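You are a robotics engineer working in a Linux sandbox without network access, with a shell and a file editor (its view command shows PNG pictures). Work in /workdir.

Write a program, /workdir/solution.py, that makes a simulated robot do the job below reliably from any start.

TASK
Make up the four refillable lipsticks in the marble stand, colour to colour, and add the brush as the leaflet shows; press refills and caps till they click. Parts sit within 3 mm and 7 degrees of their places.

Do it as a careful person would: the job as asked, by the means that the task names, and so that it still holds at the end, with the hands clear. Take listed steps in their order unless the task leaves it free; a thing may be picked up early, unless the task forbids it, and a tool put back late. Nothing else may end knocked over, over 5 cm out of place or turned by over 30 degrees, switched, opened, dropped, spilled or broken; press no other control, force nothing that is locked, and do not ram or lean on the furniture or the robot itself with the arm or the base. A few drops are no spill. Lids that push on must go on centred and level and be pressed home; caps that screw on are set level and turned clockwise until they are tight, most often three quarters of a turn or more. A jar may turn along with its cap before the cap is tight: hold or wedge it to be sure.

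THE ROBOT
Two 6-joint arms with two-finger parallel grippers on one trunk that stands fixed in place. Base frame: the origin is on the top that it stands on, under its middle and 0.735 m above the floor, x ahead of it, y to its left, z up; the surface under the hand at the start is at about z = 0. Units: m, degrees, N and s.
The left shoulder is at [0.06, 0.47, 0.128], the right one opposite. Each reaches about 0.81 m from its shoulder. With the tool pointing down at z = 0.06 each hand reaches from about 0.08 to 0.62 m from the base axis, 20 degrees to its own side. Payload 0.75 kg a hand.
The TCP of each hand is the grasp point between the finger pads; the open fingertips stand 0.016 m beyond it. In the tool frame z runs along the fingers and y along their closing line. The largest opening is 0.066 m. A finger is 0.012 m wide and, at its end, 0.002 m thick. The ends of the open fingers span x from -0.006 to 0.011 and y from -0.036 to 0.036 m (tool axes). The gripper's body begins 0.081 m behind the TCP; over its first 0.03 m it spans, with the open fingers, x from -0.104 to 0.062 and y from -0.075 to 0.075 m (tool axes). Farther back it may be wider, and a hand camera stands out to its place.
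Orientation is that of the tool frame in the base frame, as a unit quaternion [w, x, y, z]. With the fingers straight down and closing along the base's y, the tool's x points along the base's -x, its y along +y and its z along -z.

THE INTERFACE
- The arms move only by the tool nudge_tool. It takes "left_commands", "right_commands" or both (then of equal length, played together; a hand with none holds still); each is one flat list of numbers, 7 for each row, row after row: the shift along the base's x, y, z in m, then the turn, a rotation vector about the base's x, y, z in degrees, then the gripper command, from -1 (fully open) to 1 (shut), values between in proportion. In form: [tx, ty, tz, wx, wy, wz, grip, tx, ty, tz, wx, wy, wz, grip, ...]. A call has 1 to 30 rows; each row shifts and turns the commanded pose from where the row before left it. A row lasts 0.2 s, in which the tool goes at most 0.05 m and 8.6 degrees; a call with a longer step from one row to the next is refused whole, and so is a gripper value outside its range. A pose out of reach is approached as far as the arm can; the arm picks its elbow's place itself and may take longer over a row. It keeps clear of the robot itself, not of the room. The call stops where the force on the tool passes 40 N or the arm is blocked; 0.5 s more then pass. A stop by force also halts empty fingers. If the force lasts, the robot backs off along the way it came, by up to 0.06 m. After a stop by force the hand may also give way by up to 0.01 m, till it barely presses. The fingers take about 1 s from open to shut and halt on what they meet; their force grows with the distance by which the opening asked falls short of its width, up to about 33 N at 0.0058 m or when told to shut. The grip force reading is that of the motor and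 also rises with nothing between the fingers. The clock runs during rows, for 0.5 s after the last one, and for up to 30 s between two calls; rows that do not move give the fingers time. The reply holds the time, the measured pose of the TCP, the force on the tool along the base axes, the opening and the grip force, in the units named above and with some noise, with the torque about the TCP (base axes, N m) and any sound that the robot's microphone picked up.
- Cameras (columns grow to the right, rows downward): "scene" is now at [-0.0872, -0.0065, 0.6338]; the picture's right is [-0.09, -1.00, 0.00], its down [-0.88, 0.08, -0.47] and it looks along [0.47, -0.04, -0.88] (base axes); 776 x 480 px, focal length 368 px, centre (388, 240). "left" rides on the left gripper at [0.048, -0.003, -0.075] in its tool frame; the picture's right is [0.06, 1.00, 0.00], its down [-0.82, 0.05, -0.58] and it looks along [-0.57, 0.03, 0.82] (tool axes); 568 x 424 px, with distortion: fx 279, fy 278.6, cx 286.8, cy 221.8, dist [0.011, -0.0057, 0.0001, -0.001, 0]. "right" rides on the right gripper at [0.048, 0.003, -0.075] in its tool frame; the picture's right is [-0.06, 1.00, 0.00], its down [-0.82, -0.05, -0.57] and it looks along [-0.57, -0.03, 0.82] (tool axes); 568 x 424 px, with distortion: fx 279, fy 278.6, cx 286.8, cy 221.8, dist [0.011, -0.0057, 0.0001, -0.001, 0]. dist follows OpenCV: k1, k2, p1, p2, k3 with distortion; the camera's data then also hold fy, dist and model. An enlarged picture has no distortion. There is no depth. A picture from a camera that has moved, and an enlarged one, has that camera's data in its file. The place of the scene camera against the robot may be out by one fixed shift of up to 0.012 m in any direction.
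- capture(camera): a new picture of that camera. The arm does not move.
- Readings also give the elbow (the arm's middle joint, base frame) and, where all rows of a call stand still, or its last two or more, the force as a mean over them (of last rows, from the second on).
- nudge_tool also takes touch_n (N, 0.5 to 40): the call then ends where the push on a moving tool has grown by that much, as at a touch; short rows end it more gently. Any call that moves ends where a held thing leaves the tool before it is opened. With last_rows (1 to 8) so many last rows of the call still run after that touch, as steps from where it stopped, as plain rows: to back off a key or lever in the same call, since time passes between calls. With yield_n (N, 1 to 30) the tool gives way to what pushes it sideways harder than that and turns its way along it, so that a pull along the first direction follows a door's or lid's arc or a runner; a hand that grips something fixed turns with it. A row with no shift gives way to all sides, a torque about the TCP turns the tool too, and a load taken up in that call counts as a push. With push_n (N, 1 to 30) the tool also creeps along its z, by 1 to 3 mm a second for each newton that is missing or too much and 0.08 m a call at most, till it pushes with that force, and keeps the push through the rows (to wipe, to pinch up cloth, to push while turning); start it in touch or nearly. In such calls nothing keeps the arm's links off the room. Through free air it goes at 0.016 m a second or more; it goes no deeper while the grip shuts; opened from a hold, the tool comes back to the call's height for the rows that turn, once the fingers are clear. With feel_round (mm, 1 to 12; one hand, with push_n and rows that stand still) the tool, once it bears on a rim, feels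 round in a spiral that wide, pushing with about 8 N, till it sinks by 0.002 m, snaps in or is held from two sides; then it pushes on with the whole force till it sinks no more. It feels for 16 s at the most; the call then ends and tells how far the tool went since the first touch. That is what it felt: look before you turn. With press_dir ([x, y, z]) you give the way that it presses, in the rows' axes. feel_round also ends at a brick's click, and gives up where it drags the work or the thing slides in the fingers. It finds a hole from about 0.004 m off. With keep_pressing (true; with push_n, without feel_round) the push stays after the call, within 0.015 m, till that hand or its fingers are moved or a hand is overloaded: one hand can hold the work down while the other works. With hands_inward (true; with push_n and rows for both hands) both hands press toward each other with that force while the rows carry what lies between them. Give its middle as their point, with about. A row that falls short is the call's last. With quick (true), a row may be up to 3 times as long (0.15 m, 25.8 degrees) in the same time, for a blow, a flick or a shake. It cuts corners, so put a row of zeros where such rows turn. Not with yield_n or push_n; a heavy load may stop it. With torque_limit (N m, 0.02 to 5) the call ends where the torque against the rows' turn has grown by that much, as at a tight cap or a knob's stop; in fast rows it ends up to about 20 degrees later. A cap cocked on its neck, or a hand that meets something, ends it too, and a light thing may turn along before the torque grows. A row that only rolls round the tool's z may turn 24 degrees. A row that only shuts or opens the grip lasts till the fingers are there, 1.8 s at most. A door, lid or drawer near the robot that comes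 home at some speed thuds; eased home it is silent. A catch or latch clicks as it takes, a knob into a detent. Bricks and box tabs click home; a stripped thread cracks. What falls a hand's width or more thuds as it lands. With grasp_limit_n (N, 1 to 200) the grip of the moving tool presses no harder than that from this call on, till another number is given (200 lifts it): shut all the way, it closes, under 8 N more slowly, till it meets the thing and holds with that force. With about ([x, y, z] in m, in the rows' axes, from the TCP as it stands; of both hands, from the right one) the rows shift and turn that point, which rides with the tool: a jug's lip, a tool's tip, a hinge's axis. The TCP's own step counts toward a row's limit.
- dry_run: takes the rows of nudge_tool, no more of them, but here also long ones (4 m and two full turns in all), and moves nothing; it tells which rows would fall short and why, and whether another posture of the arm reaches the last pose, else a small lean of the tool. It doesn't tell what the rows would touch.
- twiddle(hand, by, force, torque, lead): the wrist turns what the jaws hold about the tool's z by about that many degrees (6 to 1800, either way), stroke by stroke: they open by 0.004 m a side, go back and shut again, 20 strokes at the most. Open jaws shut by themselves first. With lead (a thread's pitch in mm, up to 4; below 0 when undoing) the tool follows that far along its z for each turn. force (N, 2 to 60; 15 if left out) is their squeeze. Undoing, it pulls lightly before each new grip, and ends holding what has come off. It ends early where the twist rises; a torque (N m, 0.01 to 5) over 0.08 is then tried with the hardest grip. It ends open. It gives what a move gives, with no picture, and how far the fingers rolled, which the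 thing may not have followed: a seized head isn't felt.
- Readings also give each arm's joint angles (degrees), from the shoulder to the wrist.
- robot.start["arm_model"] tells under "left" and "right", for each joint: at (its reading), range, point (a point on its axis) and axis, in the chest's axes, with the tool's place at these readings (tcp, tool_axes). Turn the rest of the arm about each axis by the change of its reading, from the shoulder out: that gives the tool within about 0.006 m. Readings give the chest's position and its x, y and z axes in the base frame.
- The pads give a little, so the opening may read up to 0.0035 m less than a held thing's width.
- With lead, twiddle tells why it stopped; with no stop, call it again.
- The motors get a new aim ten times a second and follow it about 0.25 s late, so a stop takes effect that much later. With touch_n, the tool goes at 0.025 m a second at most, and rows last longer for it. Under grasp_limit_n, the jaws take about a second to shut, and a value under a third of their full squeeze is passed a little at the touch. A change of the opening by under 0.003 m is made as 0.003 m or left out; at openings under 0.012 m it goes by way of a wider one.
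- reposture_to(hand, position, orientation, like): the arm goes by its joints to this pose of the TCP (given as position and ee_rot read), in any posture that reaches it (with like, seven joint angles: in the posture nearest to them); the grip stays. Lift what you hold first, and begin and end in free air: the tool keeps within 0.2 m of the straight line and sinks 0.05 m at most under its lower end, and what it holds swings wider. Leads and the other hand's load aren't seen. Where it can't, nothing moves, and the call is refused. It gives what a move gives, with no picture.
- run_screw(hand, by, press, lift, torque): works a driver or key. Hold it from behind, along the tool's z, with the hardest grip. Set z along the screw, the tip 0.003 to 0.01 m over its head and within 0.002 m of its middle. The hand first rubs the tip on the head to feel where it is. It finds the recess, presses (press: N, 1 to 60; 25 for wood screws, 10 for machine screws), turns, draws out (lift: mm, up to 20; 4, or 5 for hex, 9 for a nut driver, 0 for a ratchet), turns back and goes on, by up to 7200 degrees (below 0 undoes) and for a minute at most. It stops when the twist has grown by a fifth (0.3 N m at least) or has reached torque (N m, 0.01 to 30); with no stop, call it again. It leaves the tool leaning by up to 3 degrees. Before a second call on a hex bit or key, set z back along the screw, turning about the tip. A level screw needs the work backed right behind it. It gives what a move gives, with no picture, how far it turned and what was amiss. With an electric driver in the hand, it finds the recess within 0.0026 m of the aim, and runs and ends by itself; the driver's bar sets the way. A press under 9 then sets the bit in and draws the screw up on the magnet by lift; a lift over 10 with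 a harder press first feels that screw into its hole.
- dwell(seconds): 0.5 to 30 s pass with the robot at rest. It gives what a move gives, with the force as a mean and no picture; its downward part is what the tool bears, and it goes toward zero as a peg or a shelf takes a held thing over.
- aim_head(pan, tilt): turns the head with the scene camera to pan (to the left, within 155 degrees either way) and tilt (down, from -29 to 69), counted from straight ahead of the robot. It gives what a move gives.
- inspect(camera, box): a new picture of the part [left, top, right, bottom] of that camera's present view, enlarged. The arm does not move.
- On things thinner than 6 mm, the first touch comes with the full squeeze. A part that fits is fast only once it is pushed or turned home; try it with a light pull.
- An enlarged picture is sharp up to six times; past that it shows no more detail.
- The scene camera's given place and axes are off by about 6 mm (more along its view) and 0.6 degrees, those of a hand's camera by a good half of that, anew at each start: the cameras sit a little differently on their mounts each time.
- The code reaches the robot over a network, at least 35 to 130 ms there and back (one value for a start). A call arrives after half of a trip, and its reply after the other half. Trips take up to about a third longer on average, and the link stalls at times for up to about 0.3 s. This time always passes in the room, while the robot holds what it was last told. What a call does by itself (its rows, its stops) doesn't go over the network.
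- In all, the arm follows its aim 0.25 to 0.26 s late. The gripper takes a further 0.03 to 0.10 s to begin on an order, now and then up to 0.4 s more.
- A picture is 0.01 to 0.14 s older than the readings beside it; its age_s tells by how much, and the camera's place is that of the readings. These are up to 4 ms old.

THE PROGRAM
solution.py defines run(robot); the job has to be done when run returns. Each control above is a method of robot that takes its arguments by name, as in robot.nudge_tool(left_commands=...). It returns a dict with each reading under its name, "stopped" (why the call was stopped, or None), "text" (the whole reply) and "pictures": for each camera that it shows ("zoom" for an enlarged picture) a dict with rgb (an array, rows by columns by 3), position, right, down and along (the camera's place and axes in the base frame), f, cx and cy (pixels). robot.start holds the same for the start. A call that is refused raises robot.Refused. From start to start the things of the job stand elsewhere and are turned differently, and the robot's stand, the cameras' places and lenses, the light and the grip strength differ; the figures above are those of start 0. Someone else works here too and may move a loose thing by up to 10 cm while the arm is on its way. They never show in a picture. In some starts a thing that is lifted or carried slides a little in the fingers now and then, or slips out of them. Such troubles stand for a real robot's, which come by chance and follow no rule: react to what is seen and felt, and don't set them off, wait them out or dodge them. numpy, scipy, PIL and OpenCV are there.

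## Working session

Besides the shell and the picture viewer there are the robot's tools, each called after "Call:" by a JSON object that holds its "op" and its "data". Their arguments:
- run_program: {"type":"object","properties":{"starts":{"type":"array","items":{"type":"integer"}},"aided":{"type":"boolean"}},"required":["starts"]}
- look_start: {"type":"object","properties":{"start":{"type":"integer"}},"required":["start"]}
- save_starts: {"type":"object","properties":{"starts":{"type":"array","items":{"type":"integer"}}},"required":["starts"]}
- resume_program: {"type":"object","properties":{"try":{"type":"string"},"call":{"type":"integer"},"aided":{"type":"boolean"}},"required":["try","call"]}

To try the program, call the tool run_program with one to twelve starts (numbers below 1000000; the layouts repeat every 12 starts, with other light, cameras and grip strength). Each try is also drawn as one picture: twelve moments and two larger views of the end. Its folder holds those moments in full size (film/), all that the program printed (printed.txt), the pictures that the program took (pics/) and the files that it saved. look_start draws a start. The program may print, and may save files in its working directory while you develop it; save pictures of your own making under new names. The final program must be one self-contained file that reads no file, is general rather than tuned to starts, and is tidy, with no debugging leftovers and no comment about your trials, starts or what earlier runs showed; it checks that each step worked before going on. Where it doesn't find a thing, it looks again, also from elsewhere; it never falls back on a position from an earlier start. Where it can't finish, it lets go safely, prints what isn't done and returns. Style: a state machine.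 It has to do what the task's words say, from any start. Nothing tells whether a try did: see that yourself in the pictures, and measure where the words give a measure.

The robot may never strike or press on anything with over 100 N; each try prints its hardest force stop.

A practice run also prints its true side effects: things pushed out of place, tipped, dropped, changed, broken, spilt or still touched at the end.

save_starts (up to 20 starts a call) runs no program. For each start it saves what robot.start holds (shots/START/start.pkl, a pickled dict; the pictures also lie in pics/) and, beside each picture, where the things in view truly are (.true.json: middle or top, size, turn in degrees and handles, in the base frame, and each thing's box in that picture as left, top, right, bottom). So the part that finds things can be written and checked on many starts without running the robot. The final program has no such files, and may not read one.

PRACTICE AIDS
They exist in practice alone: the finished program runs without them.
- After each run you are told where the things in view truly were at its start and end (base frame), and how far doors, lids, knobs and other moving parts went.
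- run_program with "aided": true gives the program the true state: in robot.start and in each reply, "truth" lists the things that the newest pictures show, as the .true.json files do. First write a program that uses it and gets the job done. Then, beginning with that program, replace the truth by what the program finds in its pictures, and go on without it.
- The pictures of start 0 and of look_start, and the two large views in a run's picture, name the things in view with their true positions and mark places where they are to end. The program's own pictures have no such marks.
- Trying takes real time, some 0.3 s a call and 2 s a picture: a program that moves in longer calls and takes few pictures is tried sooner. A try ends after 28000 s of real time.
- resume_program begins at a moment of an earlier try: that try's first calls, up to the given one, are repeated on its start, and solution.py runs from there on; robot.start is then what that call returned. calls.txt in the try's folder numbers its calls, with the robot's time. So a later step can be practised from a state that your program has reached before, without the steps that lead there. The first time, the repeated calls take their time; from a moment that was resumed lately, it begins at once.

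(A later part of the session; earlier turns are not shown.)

Call:
{"op": "run_program", "data": {"starts": [36,205,206,207,208,209,210,211,212,213,214,215], "aided": false}}

```text
start 36: the program ran to its end; ended at 759 s after 517 calls; force stops 0; side effects: none; picture: runs/031_start36/film.png
truly, at the start (base frame, m): marble stand middle [0.15, -0.011, 0.013], turned -98.0 degrees; lipstick case middle [0.058, 0.287, 0.019], turned -88.0 degrees; lipstick case middle [0.123, 0.197, 0.019], turned -88.0 degrees; lipstick case middle [0.059, 0.202, 0.019], turned -88.0 degrees; lipstick case middle [0.118, 0.285, 0.019], turned -88.0 degrees; short lip brush middle [0.226, -0.281, 0.017], turned -10.0 degrees; lipstick refill middle [0.154, -0.234, 0.032], turned -100.0 degrees; refill case cap middle [0.241, 0.203, 0.028], turned -88.0 degrees; lipstick refill middle [0.07, -0.219, 0.032], turned -50.0 degrees; refill case cap middle [0.18, 0.293, 0.028], turned -88.0 degrees; lipstick refill middle [0.156, -0.305, 0.032], turned 0.0 degrees; refill case cap middle [0.242, 0.289, 0.028], turned -88.0 degrees; lipstick refill middle [0.073, -0.29, 0.032], turned 50.0 degrees; refill case cap middle [0.181, 0.207, 0.028], turned -88.0 degrees; refill leaflet middle [0.523, 0.021, 0.133], turned -94.0 degrees; case tray middle [0.149, 0.246, 0.008], turned -88.0 degrees
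truly, at the end (base frame, m): marble stand middle [0.15, -0.011, 0.013], turned -98.0 degrees; lipstick case middle [0.17, 0.083, 0.029], turned -100.0 degrees; lipstick case middle [0.162, 0.034, 0.029], turned -114.0 degrees; lipstick case middle [0.154, -0.016, 0.029], turned -99.0 degrees; lipstick case middle [0.148, -0.065, 0.029], turned -98.0 degrees; short lip brush middle [0.142, -0.111, 0.069], turned -143.0 degrees; refill case cap middle [0.17, 0.083, 0.068], turned -73.0 degrees; refill case cap middle [0.162, 0.034, 0.068], turned -78.0 degrees; refill case cap middle [0.154, -0.016, 0.068], turned -95.0 degrees; refill case cap middle [0.148, -0.065, 0.068], turned -86.0 degrees; refill tray middle [0.138, -0.266, 0.009], turned -100.0 degrees; case tray middle [0.149, 0.246, 0.008], turned -88.0 degrees
All four lipsticks are made up and the brush is in place.

start 205: the program ran to its end; ended at 724 s after 484 calls; force stops 0; side effects: none; picture: runs/031_start205/film.png
truly, at the start (base frame, m): marble stand middle [0.143, -0.025, 0.013], turned -112.0 degrees; lipstick case middle [0.064, 0.285, 0.019], turned -87.0 degrees; lipstick case middle [0.13, 0.195, 0.019], turned -87.0 degrees; lipstick case middle [0.066, 0.2, 0.019], turned -87.0 degrees; lipstick case middle [0.124, 0.283, 0.019], turned -87.0 degrees; short lip brush middle [0.245, -0.285, 0.017], turned -4.0 degrees; lipstick refill middle [0.169, -0.246, 0.032], turned -94.0 degrees; refill case cap middle [0.248, 0.202, 0.028], turned -87.0 degrees; lipstick refill middle [0.084, -0.24, 0.032], turned -44.0 degrees; refill case cap middle [0.186, 0.291, 0.028], turned -87.0 degrees; lipstick refill middle [0.179, -0.317, 0.032], turned 6.0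 degrees; refill case cap middle [0.248, 0.288, 0.028], turned -87.0 degrees; lipstick refill middle [0.094, -0.311, 0.032], turned 56.0 degrees; refill case cap middle [0.188, 0.205, 0.028], turned -87.0 degrees; refill leaflet middle [0.493, -0.083, 0.133], turned -85.0 degrees; refill tray middle [0.156, -0.28, 0.009], turned -94.0 degrees
truly, at the end (base frame, m): marble stand middle [0.143, -0.025, 0.013], turned -112.0 degrees; lipstick case middle [0.183, 0.062, 0.029], turned -111.0 degrees; lipstick case middle [0.165, 0.016, 0.029], turned -76.0 degrees; lipstick case middle [0.147, -0.03, 0.029], turned -49.0 degrees; lipstick case middle [0.128, -0.077, 0.029], turned -112.0 degrees; short lip brush middle [0.112, -0.12, 0.069], turned -157.0 degrees; refill case cap middle [0.183, 0.062, 0.068], turned -132.0 degrees; refill case cap middle [0.165, 0.016, 0.068], turned -101.0 degrees; refill case cap middle [0.147, -0.03, 0.068], turned -115.0 degrees; refill case cap middle [0.128, -0.077, 0.068], turned -54.0 degrees; refill tray middle [0.156, -0.281, 0.009], turned -94.0 degrees; case tray middle [0.156, 0.244, 0.008], turned -87.0 degrees; refill leaflet middle [0.493, -0.083, 0.133], turned -85.0 degrees
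All four lipsticks are made up and the brush is in place.

start 206: the program ran to its end; ended at 118 s after 37 calls; force stops 0; side effects: none; picture: runs/031_start206/film.png
truly, at the start (base frame, m): marble stand middle [0.158, -0.024, 0.013], turned -105.0 degrees; lipstick case middle [0.022, 0.267, 0.019], turned -90.0 degrees; lipstick case middle [0.084, 0.174, 0.019], turned -90.0 degrees; lipstick case middle [0.02, 0.182, 0.019], turned -90.0 degrees; lipstick case middle [0.082, 0.262, 0.019], turned -90.0 degrees; short lip brush middle [0.168, -0.276, 0.017], turned 0.0 degrees; lipstick refill middle [0.089, -0.243, 0.032], turned -90.0 degrees; refill case cap middle [0.202, 0.176, 0.028], turned -90.0 degrees; lipstick refill middle [0.004, -0.243, 0.032], turned -40.0 degrees; refill case cap middle [0.144, 0.268, 0.028], turned -90.0 degrees; lipstick refill middle [0.104, -0.313, 0.032], turned 10.0 degrees; refill case cap middle [0.206, 0.261, 0.028], turned -90.0 degrees; lipstick refill middle [0.019, -0.313, 0.032], turned 60.0 degrees; refill case cap middle [0.142, 0.182, 0.028], turned -90.0 degrees; refill leaflet middle [0.395, -0.034, 0.133], turned -86.0 degrees; case tray middle [0.112, 0.222, 0.008], turned -90.0 degrees
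truly, at the end (base frame, m): marble stand middle [0.158, -0.024, 0.013], turned -105.0 degrees; lipstick case middle [0.084, 0.174, 0.019], turned -90.0 degrees; lipstick case middle [0.02, 0.182, 0.019], turned -90.0 degrees; lipstick case middle [0.082, 0.262, 0.019], turned -90.0 degrees; short lip brush middle [0.168, -0.276, 0.017], turned 0.0 degrees; lipstick refill middle [0.089, -0.243, 0.032], turned -90.0 degrees; refill case cap middle [0.202, 0.176, 0.028], turned -90.0 degrees; lipstick refill middle [0.004, -0.243, 0.032], turned -40.0 degrees; refill case cap middle [0.144, 0.268, 0.028], turned -90.0 degrees; lipstick refill middle [0.104, -0.313, 0.032], turned 10.0 degrees; refill case cap middle [0.206, 0.261, 0.028], turned -90.0 degrees; lipstick refill middle [0.019, -0.313, 0.032], turned 60.0 degrees; refill case cap middle [0.142, 0.182, 0.028], turned -90.0 degrees; refill tray middle [0.079, -0.278, 0.009], turned -90.0 degrees; case tray middle [0.112, 0.222, 0.008], turned -90.0 degrees; refill leaflet middle [0.395, -0.034, 0.133], turned -86.0 degrees
Not done: plum case, petal case, coral case, ruby case, ruby refill, coral refill, petal refill, plum refill, plum cap, petal cap, coral cap, ruby cap, brush

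start 207: the program ran to its end; ended at 763 s after 522 calls; force stops 0; side effects: none; picture: runs/031_start207/film.png
truly, at the start (base frame, m): marble stand middle [0.131, -0.011, 0.013], turned -87.0 degrees; lipstick case middle [0.022, 0.31, 0.019], turned -95.0 degrees; lipstick case middle [0.075, 0.211, 0.019], turned -95.0 degrees; lipstick case middle [0.012, 0.225, 0.019], turned -95.0 degrees; lipstick case middle [0.081, 0.299, 0.019], turned -95.0 degrees; short lip brush middle [0.2, -0.271, 0.017], turned -8.0 degrees; lipstick refill middle [0.127, -0.227, 0.032], turned -98.0 degrees; refill case cap middle [0.192, 0.202, 0.028], turned -95.0 degrees; lipstick refill middle [0.043, -0.215, 0.032], turned -48.0 degrees; refill case cap middle [0.143, 0.299, 0.028], turned -95.0 degrees; lipstick refill middle [0.132, -0.298, 0.032], turned 2.0 degrees; refill case cap middle [0.205, 0.287, 0.028], turned -95.0 degrees; lipstick refill middle [0.048, -0.286, 0.032], turned 52.0 degrees; refill case cap middle [0.133, 0.214, 0.028], turned -95.0 degrees; refill leaflet middle [0.468, -0.127, 0.133], turned -94.0 degrees; case tray middle [0.107, 0.257, 0.008], turned -95.0 degrees
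truly, at the end (base frame, m): marble stand middle [0.131, -0.011, 0.013], turned -87.0 degrees; lipstick case middle [0.132, 0.086, 0.029], turned -87.0 degrees; lipstick case middle [0.134, 0.036, 0.029], turned -95.0 degrees; lipstick case middle [0.137, -0.014, 0.029], turned -88.0 degrees; lipstick case middle [0.139, -0.064, 0.029], turned -80.0 degrees; short lip brush middle [0.141, -0.11, 0.069], turned -145.0 degrees; refill case cap middle [0.132, 0.086, 0.068], turned -122.0 degrees; refill case cap middle [0.134, 0.036, 0.068], turned -76.0 degrees; refill case cap middle [0.137, -0.014, 0.068], turned -79.0 degrees; refill case cap middle [0.139, -0.064, 0.068], turned -133.0 degrees; refill tray middle [0.116, -0.258, 0.009], turned -97.0 degrees; case tray middle [0.107, 0.257, 0.008], turned -95.0 degrees; refill leaflet middle [0.468, -0.127, 0.133], turned -94.0 degrees
All four lipsticks are made up and the brush is in place.

start 208: the program ran to its end; ended at 768 s after 517 calls; force stops 0; side effects: none; picture: runs/031_start208/film.png
truly, at the start (base frame, m): marble stand middle [0.103, -0.027, 0.013], turned -89.0 degrees; lipstick case middle [0.032, 0.262, 0.019], turned -86.0 degrees; lipstick case middle [0.1, 0.173, 0.019], turned -86.0 degrees; lipstick case middle [0.036, 0.177, 0.019], turned -86.0 degrees; lipstick case middle [0.092, 0.261, 0.019], turned -86.0 degrees; short lip brush middle [0.193, -0.279, 0.017], turned -4.0 degrees; lipstick refill middle [0.117, -0.24, 0.032], turned -94.0 degrees; refill case cap middle [0.218, 0.184, 0.028], turned -86.0 degrees; lipstick refill middle [0.032, -0.234, 0.032], turned -44.0 degrees; refill case cap middle [0.153, 0.271, 0.028], turned -86.0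 degrees; lipstick refill middle [0.127, -0.311, 0.032], turned 6.0 degrees; refill case cap middle [0.216, 0.27, 0.028], turned -86.0 degrees; lipstick refill middle [0.042, -0.304, 0.032], turned 56.0 degrees; refill case cap middle [0.157, 0.185, 0.028], turned -86.0 degrees; refill leaflet middle [0.436, 0.028, 0.133], turned -99.0 degrees; refill tray middle [0.104, -0.274, 0.009], turned -94.0 degrees
truly, at the end (base frame, m): marble stand middle [0.103, -0.027, 0.013], turned -89.0 degrees; lipstick case middle [0.107, 0.068, 0.029], turned -89.0 degrees; lipstick case middle [0.108, 0.019, 0.029], turned -115.0 degrees; lipstick case middle [0.109, -0.031, 0.029], turned -59.0 degrees; lipstick case middle [0.11, -0.082, 0.029], turned -59.0 degrees; short lip brush middle [0.111, -0.127, 0.069], turned -148.0 degrees; refill case cap middle [0.107, 0.068, 0.068], turned -107.0 degrees; refill case cap middle [0.108, 0.019, 0.068], turned -70.0 degrees; refill case cap middle [0.109, -0.031, 0.068], turned -75.0 degrees; refill case cap middle [0.11, -0.082, 0.068], turned -142.0 degrees; refill tray middle [0.103, -0.274, 0.009], turned -94.0 degrees; case tray middle [0.125, 0.223, 0.008], turned -86.0 degrees; refill leaflet middle [0.436, 0.028, 0.133], turned -99.0 degrees
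All four lipsticks are made up and the brush is in place.

start 209: the program ran to its end; ended at 692 s after 475 calls; force stops 0; side effects: none; picture: runs/031_start209/film.png
truly, at the start (base frame, m): marble stand middle [0.163, -0.031, 0.013], turned -76.0 degrees; lipstick case middle [0.086, 0.264, 0.019], turned -91.0 degrees; lipstick case middle [0.147, 0.17, 0.019], turned -91.0 degrees; lipstick case middle [0.083, 0.179, 0.019], turned -91.0 degrees; lipstick case middle [0.146, 0.258, 0.019], turned -91.0 degrees; short lip brush middle [0.23, -0.276, 0.017], turned 0.0 degrees; lipstick refill middle [0.151, -0.242, 0.032], turned -90.0 degrees; refill case cap middle [0.265, 0.171, 0.028], turned -91.0 degrees; lipstick refill middle [0.066, -0.242, 0.032], turned -40.0 degrees; refill case cap middle [0.208, 0.263, 0.028], turned -91.0 degrees; lipstick refill middle [0.166, -0.312, 0.032], turned 10.0 degrees; refill case cap middle [0.27, 0.257, 0.028], turned -91.0 degrees; lipstick refill middle [0.081, -0.312, 0.032], turned 60.0 degrees; refill case cap middle [0.205, 0.178, 0.028], turned -91.0 degrees; refill leaflet middle [0.455, 0.007, 0.133], turned -89.0 degrees; case tray middle [0.176, 0.218, 0.008], turned -91.0 degrees
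truly, at the end (base frame, m): marble stand middle [0.163, -0.031, 0.013], turned -76.0 degrees; lipstick case middle [0.145, 0.063, 0.029], turned -106.0 degrees; lipstick case middle [0.157, 0.015, 0.029], turned -106.0 degrees; lipstick case middle [0.17, -0.033, 0.029], turned -107.0 degrees; lipstick case middle [0.182, -0.082, 0.029], turned -93.0 degrees; short lip brush middle [0.193, -0.127, 0.069], turned -91.0 degrees; refill case cap middle [0.145, 0.063, 0.068], turned -136.0 degrees; refill case cap middle [0.157, 0.015, 0.068], turned -78.0 degrees; refill case cap middle [0.17, -0.033, 0.068], turned -76.0 degrees; refill case cap middle [0.182, -0.082, 0.068], turned -133.0 degrees; refill tray middle [0.143, -0.277, 0.009], turned -90.0 degrees; case tray middle [0.176, 0.218, 0.008], turned -91.0 degrees
All four lipsticks are made up and the brush is in place.

start 210: the program ran to its end; ended at 788 s after 533 calls; force stops 0; side effects: none; picture: runs/031_start210/film.png
truly, at the start (base frame, m): marble stand middle [0.161, -0.024, 0.013], turned -102.0 degrees; lipstick case middle [0.029, 0.27, 0.019], turned -90.0 degrees; lipstick case middle [0.091, 0.177, 0.019], turned -90.0 degrees; lipstick case middle [0.027, 0.185, 0.019], turned -90.0 degrees; lipstick case middle [0.089, 0.265, 0.019], turned -90.0 degrees; short lip brush middle [0.215, -0.281, 0.017], turned -3.0 degrees; lipstick refill middle [0.138, -0.242, 0.032], turned -93.0 degrees; refill case cap middle [0.209, 0.179, 0.028], turned -90.0 degrees; lipstick refill middle [0.053, -0.238, 0.032], turned -43.0 degrees; refill case cap middle [0.151, 0.271, 0.028], turned -90.0 degrees; lipstick refill middle [0.149, -0.313, 0.032], turned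 7.0 degrees; refill case cap middle [0.213, 0.265, 0.028], turned -90.0 degrees; lipstick refill middle [0.064, -0.308, 0.032], turned 57.0 degrees; refill case cap middle [0.149, 0.185, 0.028], turned -90.0 degrees; refill leaflet middle [0.429, 0.017, 0.133], turned -105.0 degrees; refill tray middle [0.126, -0.277, 0.009], turned -93.0 degrees
truly, at the end (base frame, m): marble stand middle [0.161, -0.024, 0.013], turned -102.0 degrees; lipstick case middle [0.187, 0.069, 0.029], turned -109.0 degrees; lipstick case middle [0.177, 0.02, 0.029], turned -87.0 degrees; lipstick case middle [0.166, -0.029, 0.029], turned -79.0 degrees; lipstick case middle [0.156, -0.077, 0.029], turned -49.0 degrees; short lip brush middle [0.146, -0.123, 0.069], turned -147.0 degrees; refill case cap middle [0.187, 0.069, 0.068], turned -133.0 degrees; refill case cap middle [0.177, 0.02, 0.068], turned -94.0 degrees; refill case cap middle [0.166, -0.029, 0.068], turned -102.0 degrees; refill case cap middle [0.156, -0.077, 0.068], turned -92.0 degrees; refill tray middle [0.127, -0.276, 0.009], turned -93.0 degrees; case tray middle [0.119, 0.225, 0.008], turned -90.0 degrees; refill leaflet middle [0.429, 0.017, 0.133], turned -105.0 degrees
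All four lipsticks are made up and the brush is in place.

start 211: the program ran to its end; ended at 823 s after 570 calls; force stops 0; side effects: none; picture: runs/031_start211/film.png
truly, at the start (base frame, m): marble stand middle [0.15, -0.023, 0.013], turned -117.0 degrees; lipstick case middle [0.087, 0.287, 0.019], turned -92.0 degrees; lipstick case middle [0.146, 0.192, 0.019], turned -92.0 degrees; lipstick case middle [0.082, 0.202, 0.019], turned -92.0 degrees; lipstick case middle [0.147, 0.28, 0.019], turned -92.0 degrees; short lip brush middle [0.239, -0.274, 0.017], turned -3.0 degrees; lipstick refill middle [0.161, -0.236, 0.032], turned -93.0 degrees; refill case cap middle [0.264, 0.19, 0.028], turned -92.0 degrees; lipstick refill middle [0.077, -0.232, 0.032], turned -43.0 degrees; refill case cap middle [0.209, 0.284, 0.028], turned -92.0 degrees; lipstick refill middle [0.173, -0.307, 0.032], turned 7.0 degrees; refill case cap middle [0.271, 0.276, 0.028], turned -92.0 degrees; lipstick refill middle [0.088, -0.303, 0.032], turned 57.0 degrees; refill case cap middle [0.204, 0.198, 0.028], turned -92.0 degrees; refill leaflet middle [0.456, 0.022, 0.133], turned -87.0 degrees; refill tray middle [0.15, -0.271, 0.009], turned -93.0 degrees
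truly, at the end (base frame, m): marble stand middle [0.15, -0.023, 0.013], turned -117.0 degrees; lipstick case middle [0.199, 0.061, 0.029], turned -125.0 degrees; lipstick case middle [0.177, 0.016, 0.029], turned -75.0 degrees; lipstick case middle [0.154, -0.028, 0.029], turned -49.0 degrees; lipstick case middle [0.131, -0.073, 0.029], turned -60.0 degrees; short lip brush middle [0.11, -0.115, 0.069], turned -147.0 degrees; refill case cap middle [0.199, 0.061, 0.068], turned -150.0 degrees; refill case cap middle [0.177, 0.016, 0.068], turned -119.0 degrees; refill case cap middle [0.154, -0.028, 0.068], turned -118.0 degrees; refill case cap middle [0.131, -0.073, 0.068], turned -91.0 degrees; refill tray middle [0.148, -0.272, 0.009], turned -93.0 degrees; case tray middle [0.175, 0.239, 0.008], turned -92.0 degrees
All four lipsticks are made up and the brush is in place.

start 212: the program ran to its end; ended at 755 s after 525 calls; force stops 0; side effects: none; picture: runs/031_start212/film.png
truly, at the start (base frame, m): marble stand middle [0.168, -0.028, 0.013], turned -104.0 degrees; lipstick case middle [0.018, 0.299, 0.019], turned -93.0 degrees; lipstick case middle [0.075, 0.202, 0.019], turned -93.0 degrees; lipstick case middle [0.012, 0.214, 0.019], turned -93.0 degrees; lipstick case middle [0.078, 0.29, 0.019], turned -93.0 degrees; short lip brush middle [0.213, -0.269, 0.017], turned 1.0 degrees; lipstick refill middle [0.134, -0.236, 0.032], turned -89.0 degrees; refill case cap middle [0.193, 0.198, 0.028], turned -93.0 degrees; lipstick refill middle [0.049, -0.238, 0.032], turned -39.0 degrees; refill case cap middle [0.14, 0.293, 0.028], turned -93.0 degrees; lipstick refill middle [0.15, -0.306, 0.032], turned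 11.0 degrees; refill case cap middle [0.202, 0.283, 0.028], turned -93.0 degrees; lipstick refill middle [0.065, -0.307, 0.032], turned 61.0 degrees; refill case cap middle [0.133, 0.207, 0.028], turned -93.0 degrees; refill leaflet middle [0.456, -0.031, 0.133], turned -108.0 degrees; refill tray middle [0.124, -0.271, 0.009], turned -89.0 degrees
truly, at the end (base frame, m): marble stand middle [0.168, -0.028, 0.013], turned -104.0 degrees; lipstick case middle [0.197, 0.064, 0.029], turned -87.0 degrees; lipstick case middle [0.185, 0.015, 0.029], turned -59.0 degrees; lipstick case middle [0.173, -0.033, 0.029], turned -76.0 degrees; lipstick case middle [0.161, -0.082, 0.029], turned -104.0 degrees; short lip brush middle [0.15, -0.126, 0.069], turned -149.0 degrees; refill case cap middle [0.197, 0.064, 0.068], turned -143.0 degrees; refill case cap middle [0.185, 0.015, 0.068], turned -86.0 degrees; refill case cap middle [0.173, -0.033, 0.068], turned -102.0 degrees; refill case cap middle [0.161, -0.082, 0.068], turned -89.0 degrees; refill tray middle [0.126, -0.272, 0.009], turned -89.0 degrees; case tray middle [0.106, 0.249, 0.008], turned -93.0 degrees
All four lipsticks are made up and the brush is in place.

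start 213: the program ran to its end; ended at 761 s after 504 calls; force stops 0; side effects: none; picture: runs/031_start213/film.png
truly, at the start (base frame, m): marble stand middle [0.13, -0.029, 0.013], turned -80.0 degrees; lipstick case middle [0.021, 0.272, 0.019], turned -86.0 degrees; lipstick case middle [0.09, 0.184, 0.019], turned -86.0 degrees; lipstick case middle [0.025, 0.187, 0.019], turned -86.0 degrees; lipstick case middle [0.081, 0.272, 0.019], turned -86.0 degrees; short lip brush middle [0.182, -0.273, 0.017], turned -3.0 degrees; lipstick refill middle [0.105, -0.236, 0.032], turned -93.0 degrees; refill case cap middle [0.207, 0.195, 0.028], turned -86.0 degrees; lipstick refill middle [0.02, -0.232, 0.032], turned -43.0 degrees; refill case cap middle [0.142, 0.282, 0.028], turned -86.0 degrees; lipstick refill middle [0.117, -0.306, 0.032], turned 7.0 degrees; refill case cap middle [0.205, 0.281, 0.028], turned -86.0 degrees; lipstick refill middle [0.032, -0.302, 0.032], turned 57.0 degrees; refill case cap middle [0.147, 0.196, 0.028], turned -86.0 degrees; refill leaflet middle [0.442, -0.077, 0.133], turned -81.0 degrees; refill tray middle [0.094, -0.27, 0.009], turned -93.0 degrees
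truly, at the end (base frame, m): marble stand middle [0.13, -0.029, 0.013], turned -80.0 degrees; lipstick case middle [0.119, 0.067, 0.029], turned -80.0 degrees; lipstick case middle [0.128, 0.018, 0.029], turned -80.0 degrees; lipstick case middle [0.137, -0.032, 0.029], turned -85.0 degrees; lipstick case middle [0.146, -0.081, 0.029], turned -97.0 degrees; short lip brush middle [0.153, -0.126, 0.069], turned -95.0 degrees; refill case cap middle [0.119, 0.067, 0.068], turned -111.0 degrees; refill case cap middle [0.128, 0.018, 0.068], turned -57.0 degrees; refill case cap middle [0.137, -0.032, 0.068], turned -46.0 degrees; refill case cap middle [0.146, -0.081, 0.068], turned -126.0 degrees; refill tray middle [0.094, -0.271, 0.009], turned -93.0 degrees; case tray middle [0.114, 0.234, 0.008], turned -86.0 degrees; refill leaflet middle [0.442, -0.077, 0.133], turned -81.0 degrees
All four lipsticks are made up and the brush is in place.

start 214: the program ran to its end; ended at 740 s after 513 calls; force stops 0; side effects: none; picture: runs/031_start214/film.png
truly, at the start (base frame, m): marble stand middle [0.119, -0.029, 0.013], turned -85.0 degrees; lipstick case middle [0.006, 0.289, 0.019], turned -89.0 degrees; lipstick case middle [0.069, 0.197, 0.019], turned -89.0 degrees; lipstick case middle [0.005, 0.204, 0.019], turned -89.0 degrees; lipstick case middle [0.066, 0.285, 0.019], turned -89.0 degrees; short lip brush middle [0.172, -0.264, 0.017], turned 2.0 degrees; lipstick refill middle [0.091, -0.233, 0.032], turned -88.0 degrees; refill case cap middle [0.187, 0.2, 0.028], turned -89.0 degrees; lipstick refill middle [0.007, -0.237, 0.032], turned -38.0 degrees; refill case cap middle [0.128, 0.292, 0.028], turned -89.0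 degrees; lipstick refill middle [0.109, -0.303, 0.032], turned 12.0 degrees; refill case cap middle [0.19, 0.286, 0.028], turned -89.0 degrees; lipstick refill middle [0.024, -0.306, 0.032], turned 62.0 degrees; refill case cap middle [0.127, 0.206, 0.028], turned -89.0 degrees; refill leaflet middle [0.392, -0.031, 0.133], turned -102.0 degrees; refill tray middle [0.083, -0.269, 0.009], turned -88.0 degrees
truly, at the end (base frame, m): marble stand middle [0.119, -0.028, 0.013], turned -85.0 degrees; lipstick case middle [0.117, 0.067, 0.029], turned -85.0 degrees; lipstick case middle [0.121, 0.019, 0.029], turned -115.0 degrees; lipstick case middle [0.125, -0.031, 0.029], turned -87.0 degrees; lipstick case middle [0.129, -0.081, 0.029], turned -71.0 degrees; short lip brush middle [0.133, -0.127, 0.069], turned -145.0 degrees; refill case cap middle [0.117, 0.067, 0.068], turned -115.0 degrees; refill case cap middle [0.121, 0.019, 0.068], turned -53.0 degrees; refill case cap middle [0.125, -0.031, 0.068], turned -69.0 degrees; refill case cap middle [0.129, -0.081, 0.068], turned -130.0 degrees; refill tray middle [0.085, -0.271, 0.009], turned -88.0 degrees; case tray middle [0.096, 0.245, 0.008], turned -89.0 degrees; refill leaflet middle [0.392, -0.031, 0.133], turned -102.0 degrees
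All four lipsticks are made up and the brush is in place.

start 215: the program ran to its end; ended at 790 s after 529 calls; force stops 0; side effects: none; picture: runs/031_start215/film.png
truly, at the start (base frame, m): marble stand middle [0.139, -0.016, 0.013], turned -74.0 degrees; lipstick case middle [0.022, 0.297, 0.019], turned -94.0 degrees; lipstick case middle [0.077, 0.199, 0.019], turned -94.0 degrees; lipstick case middle [0.014, 0.212, 0.019], turned -94.0 degrees; lipstick case middle [0.082, 0.287, 0.019], turned -94.0 degrees; short lip brush middle [0.199, -0.283, 0.017], turned -8.0 degrees; lipstick refill middle [0.126, -0.238, 0.032], turned -98.0 degrees; refill case cap middle [0.195, 0.193, 0.028], turned -94.0 degrees; lipstick refill middle [0.042, -0.226, 0.032], turned -48.0 degrees; refill case cap middle [0.144, 0.289, 0.028], turned -94.0 degrees; lipstick refill middle [0.131, -0.309, 0.032], turned 2.0 degrees; refill case cap middle [0.206, 0.278, 0.028], turned -94.0 degrees; lipstick refill middle [0.047, -0.297, 0.032], turned 52.0 degrees; refill case cap middle [0.136, 0.203, 0.028], turned -94.0 degrees; refill leaflet middle [0.402, -0.092, 0.133], turned -86.0 degrees; refill tray middle [0.111, -0.271, 0.009], turned -98.0 degrees
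truly, at the end (base frame, m): marble stand middle [0.139, -0.015, 0.013], turned -74.0 degrees; lipstick case middle [0.117, 0.079, 0.029], turned -101.0 degrees; lipstick case middle [0.132, 0.031, 0.029], turned -81.0 degrees; lipstick case middle [0.146, -0.017, 0.029], turned -75.0 degrees; lipstick case middle [0.16, -0.065, 0.029], turned -53.0 degrees; short lip brush middle [0.173, -0.109, 0.069], turned -89.0 degrees; refill case cap middle [0.117, 0.079, 0.068], turned -98.0 degrees; refill case cap middle [0.132, 0.031, 0.068], turned -64.0 degrees; refill case cap middle [0.146, -0.017, 0.068], turned -74.0 degrees; refill case cap middle [0.16, -0.065, 0.068], turned -138.0 degrees; refill tray middle [0.112, -0.273, 0.009], turned -98.0 degrees; case tray middle [0.109, 0.245, 0.008], turned -94.0 degrees; refill leaflet middle [0.402, -0.092, 0.133], turned -86.0 degrees
All four lipsticks are made up and the brush is in place.
```

```bash
cd /workdir && cat runs/031_start206/printed.txt; cat runs/031_start206/calls.txt | cut -c1-200; ls runs/031_start206/pics runs/031_start206/film; for d in runs/031_*; do echo == $d; cat $d/printed.txt | head -30; done
```

```text
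Not done: plum case, petal case, coral case, ruby case, ruby refill, coral refill, petal refill, plum refill, plum cap, petal cap, coral cap, ruby cap, brush
1 2.1 s nudge_tool
2 5.5 s nudge_tool
3 5.6 s inspect
4 7.8 s nudge_tool
5 10.0 s nudge_tool
6 10.1 s inspect
7 11.4 s nudge_tool
8 12.6 s aim_head
9 12.7 s inspect
10 12.8 s inspect
11 12.9 s inspect
12 13.0 s inspect
13 35.3 s nudge_tool
14 36.5 s aim_head
15 36.6 s inspect
16 36.8 s inspect
17 36.8 s inspect
18 37.0 s inspect
19 57.2 s nudge_tool
20 58.6 s aim_head
21 58.7 s inspect
22 58.8 s inspect
23 58.9 s inspect
24 59.0 s inspect
25 83.4 s nudge_tool
26 85.0 s aim_head
27 85.2 s inspect
28 85.3 s inspect
29 85.4 s inspect
30 85.5 s inspect
31 107.1 s nudge_tool
32 109.0 s aim_head
33 109.1 s inspect
34 109.2 s inspect
35 109.3 s inspect
36 109.4 s inspect
37 117.5 s nudge_tool
runs/031_start206/film:
00_0s.png
01_6s.png
02_6s.png
03_11s.png
04_35s.png
05_57s.png
06_57s.png
07_83s.png
08_107s.png
09_117s.png
10_117s.png
11_118s.png

runs/031_start206/pics:
000_left.json
000_left.png
000_right.json
000_right.png
000_scene.json
000_scene.png
004_zoom.json
004_zoom.png
007_zoom.json
007_zoom.png
011_zoom.json
011_zoom.png
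012_zoom.json
012_zoom.png
013_zoom.json
013_zoom.png
014_zoom.json
014_zoom.png
018_zoom.json
018_zoom.png
019_zoom.json
019_zoom.png
020_zoom.json
020_zoom.png
021_zoom.json
021_zoom.png
025_zoom.json
025_zoom.png
026_zoom.json
026_zoom.png
027_zoom.json
027_zoom.png
028_zoom.json
028_zoom.png
032_zoom.json
032_zoom.png
033_zoom.json
033_zoom.png
034_zoom.json
034_zoom.png
035_zoom.json
035_zoom.png
039_zoom.json
039_zoom.png
040_zoom.json
040_zoom.png
041_zoom.json
041_zoom.png
042_zoom.json
042_zoom.png
== runs/031_start205
All four lipsticks are made up and the brush is in place.
== runs/031_start206
Not done: plum case, petal case, coral case, ruby case, ruby refill, coral refill, petal refill, plum refill, plum cap, petal cap, coral cap, ruby cap, brush
== runs/031_start207
All four lipsticks are made up and the brush is in place.
== runs/031_start208
All four lipsticks are made up and the brush is in place.
== runs/031_start209
All four lipsticks are made up and the brush is in place.
== runs/031_start210
All four lipsticks are made up and the brush is in place.
== runs/031_start211
All four lipsticks are made up and the brush is in place.
== runs/031_start212
All four lipsticks are made up and the brush is in place.
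== runs/031_start213
All four lipsticks are made up and the brush is in place.
== runs/031_start214
All four lipsticks are made up and the brush is in place.
== runs/031_start215
All four lipsticks are made up and the brush is in place.
== runs/031_start36
All four lipsticks are made up and the brush is in place.
```

View /workdir/runs/031_start206/film.png

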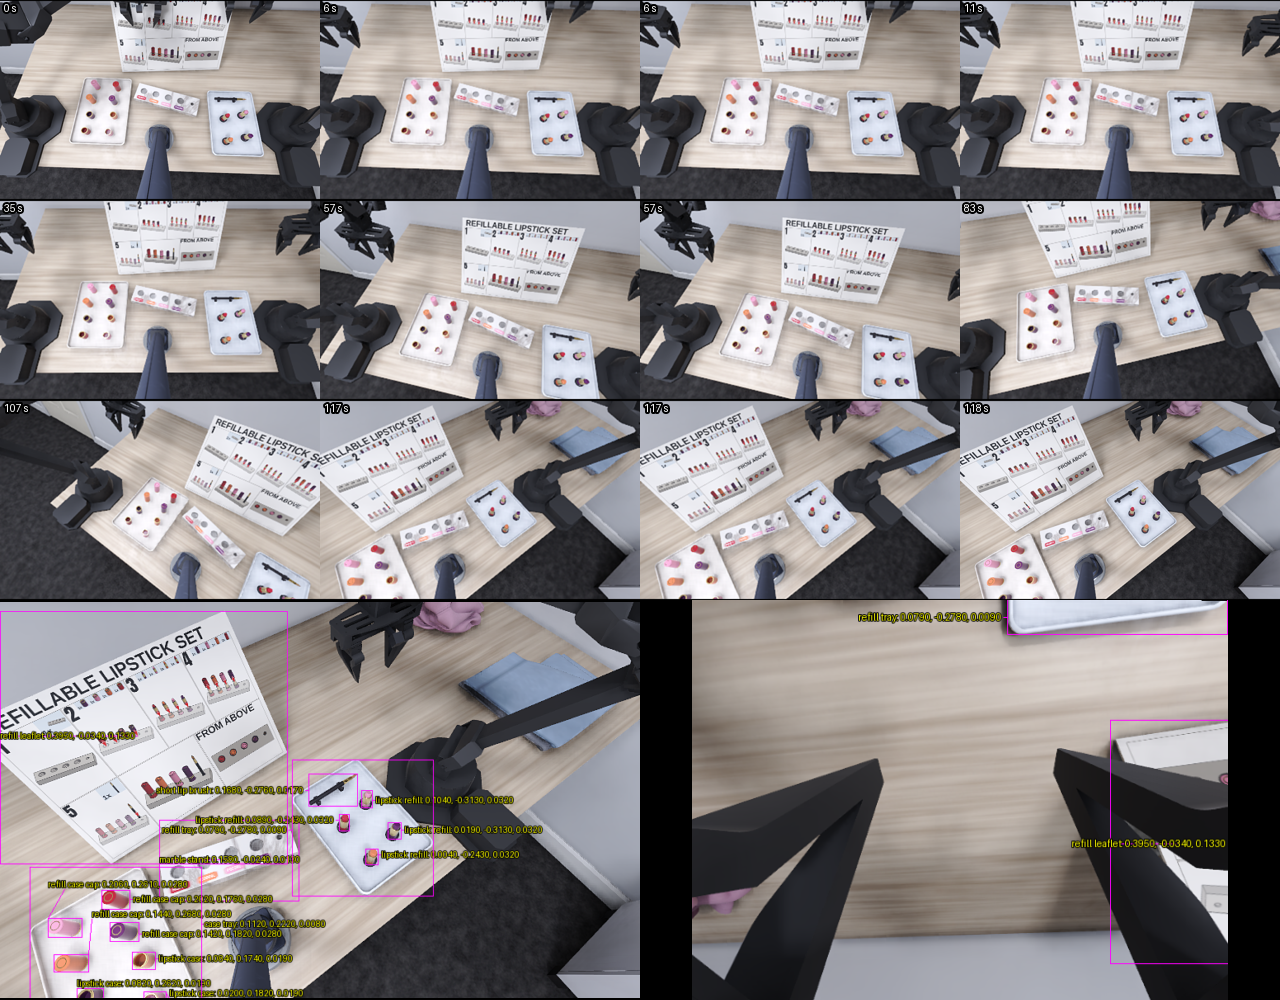

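```bash
cd /workdir && ls src; wc -l src/*; cat final.sh build.sh; cat sv.py; cat wb3.py
```

```text
arm.py
devlog.py
find.py
geom.py
head.py
job.py
plan.py
shapes.py
table.py
vision.py
x_brush.py
x_case.py
x_drop.py
x_fine.py
x_one.py
   215 src/arm.py
    46 src/devlog.py
   160 src/find.py
   100 src/geom.py
     7 src/head.py
   566 src/job.py
   139 src/plan.py
   188 src/shapes.py
   150 src/table.py
   274 src/vision.py
     7 src/x_brush.py
     7 src/x_case.py
    27 src/x_drop.py
    34 src/x_fine.py
    19 src/x_one.py
  1939 total
#!/bin/bash
# final build: modules without the development lines
cd /workdir; cat src/head.py src/geom.py src/shapes.py src/vision.py src/find.py src/arm.py src/plan.py src/table.py src/job.py | grep -v '#DEV$' > solution.py; python3 -m py_compile solution.py
#!/bin/bash
# dev build: modules + given experiment files
cd /workdir; cat src/geom.py src/shapes.py src/vision.py src/find.py src/arm.py src/plan.py src/table.py src/job.py "$@" > solution.py; python3 -m py_compile solution.py
# offline survey test: first mosaic of each run
from dev import *
from t import Fake, NAMES
def mosaics(d):
    fs=sorted(glob.glob(d+'/pics/*_zoom.png'),key=lambda f:int(os.path.basename(f).split('_')[0]))
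    fs=[f for f in fs if json.load(open(f[:-4]+'.json'))['cx']>-1e9 and cv2.imread(f).shape[1]==776]
    return [fs[i:i+4] for i in range(0,len(fs)-3,4)]
def prep(files):
    pic=stitch([loadpic(f) for f in files]);v=View(pic);st=spot_stand(v,v.given)
    if st is None: return None,None,None
    return View(pic,marble_white(v,inv(v.given)@st)),shift((STAND.height-st[2,3])*Z)@v.given,st
if __name__=='__main__':
  for d in sys.argv[1:]:
    k=int(d.split('start')[1]);tr=truth_of(k)
    view,cam,st=prep(mosaics(d)[0]);off=np.r_[st[:2,3]-tr[0]['centre'][:2],0]
    out=[]
    for c in range(4):
        row=''
        for true in ('case','cap'):
            t=[t for t in tr if t['name']==NAMES[true]][c];place=np.array(t['centre'])+off
            for kind in ('case','cap'):
                sh=shape_of(kind,c);s,P=sight(view,cam,sh,place,FLOOR,0.35*sh.length+10*MM,[np.eye(4)])
                T=inv(cam)@P
                row+=' %s%.2f(%.2f)'%('*' if kind==true else ' ',s,view.match(sh,T,MM)[0])
            row+=' |'
        out.append(row)
    print(d);print('\n'.join(out))
from dev import *
runs={}
for d in sorted(glob.glob('runs/0[12][0-9]_start*')):
    if int(d[5:8]) in (18,19,20,21,29): runs[int(d.split('start')[1])]=d
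for k,d in sorted(runs.items())[int(sys.argv[1])::2]:
    tiles=[loadpic(f) for f in sorted(glob.glob(d+'/pics/*_zoom.png'))[:9]]
    P=stitch([t for t in tiles if t['position'][2]>0.55][:4]); rgb=P['rgb']
    v=View(P); S=spot_stand(v,v.given,None); T=inv(v.given)@S
    w=marble_white(v,T); s='%2d %.2f rough %s marble %s'%(k,v.share,cast_of(rgb[::4,::4].reshape(-1,3),0.01),w)
    wood=np.median(rgb[280:340,600:950].reshape(-1,3),0).mean()
    for c in (-0.06,0.06):
        g=np.array([1+c,1,1-c])/w*222/wood
        Q=dict(P,rgb=np.uint8(np.clip(rgb*g,0,255))); v=View(Q); S2=spot_stand(v,v.given,None)
        s+=' | %.2f %s %s %s'%(v.share,'ok' if S2 is not None and norm((S2-S)[:2,3])<0.01 else 'BAD',cast_of(Q['rgb'][::4,::4].reshape(-1,3),0.01),marble_white(v,T))
    print(s,flush=True)
```

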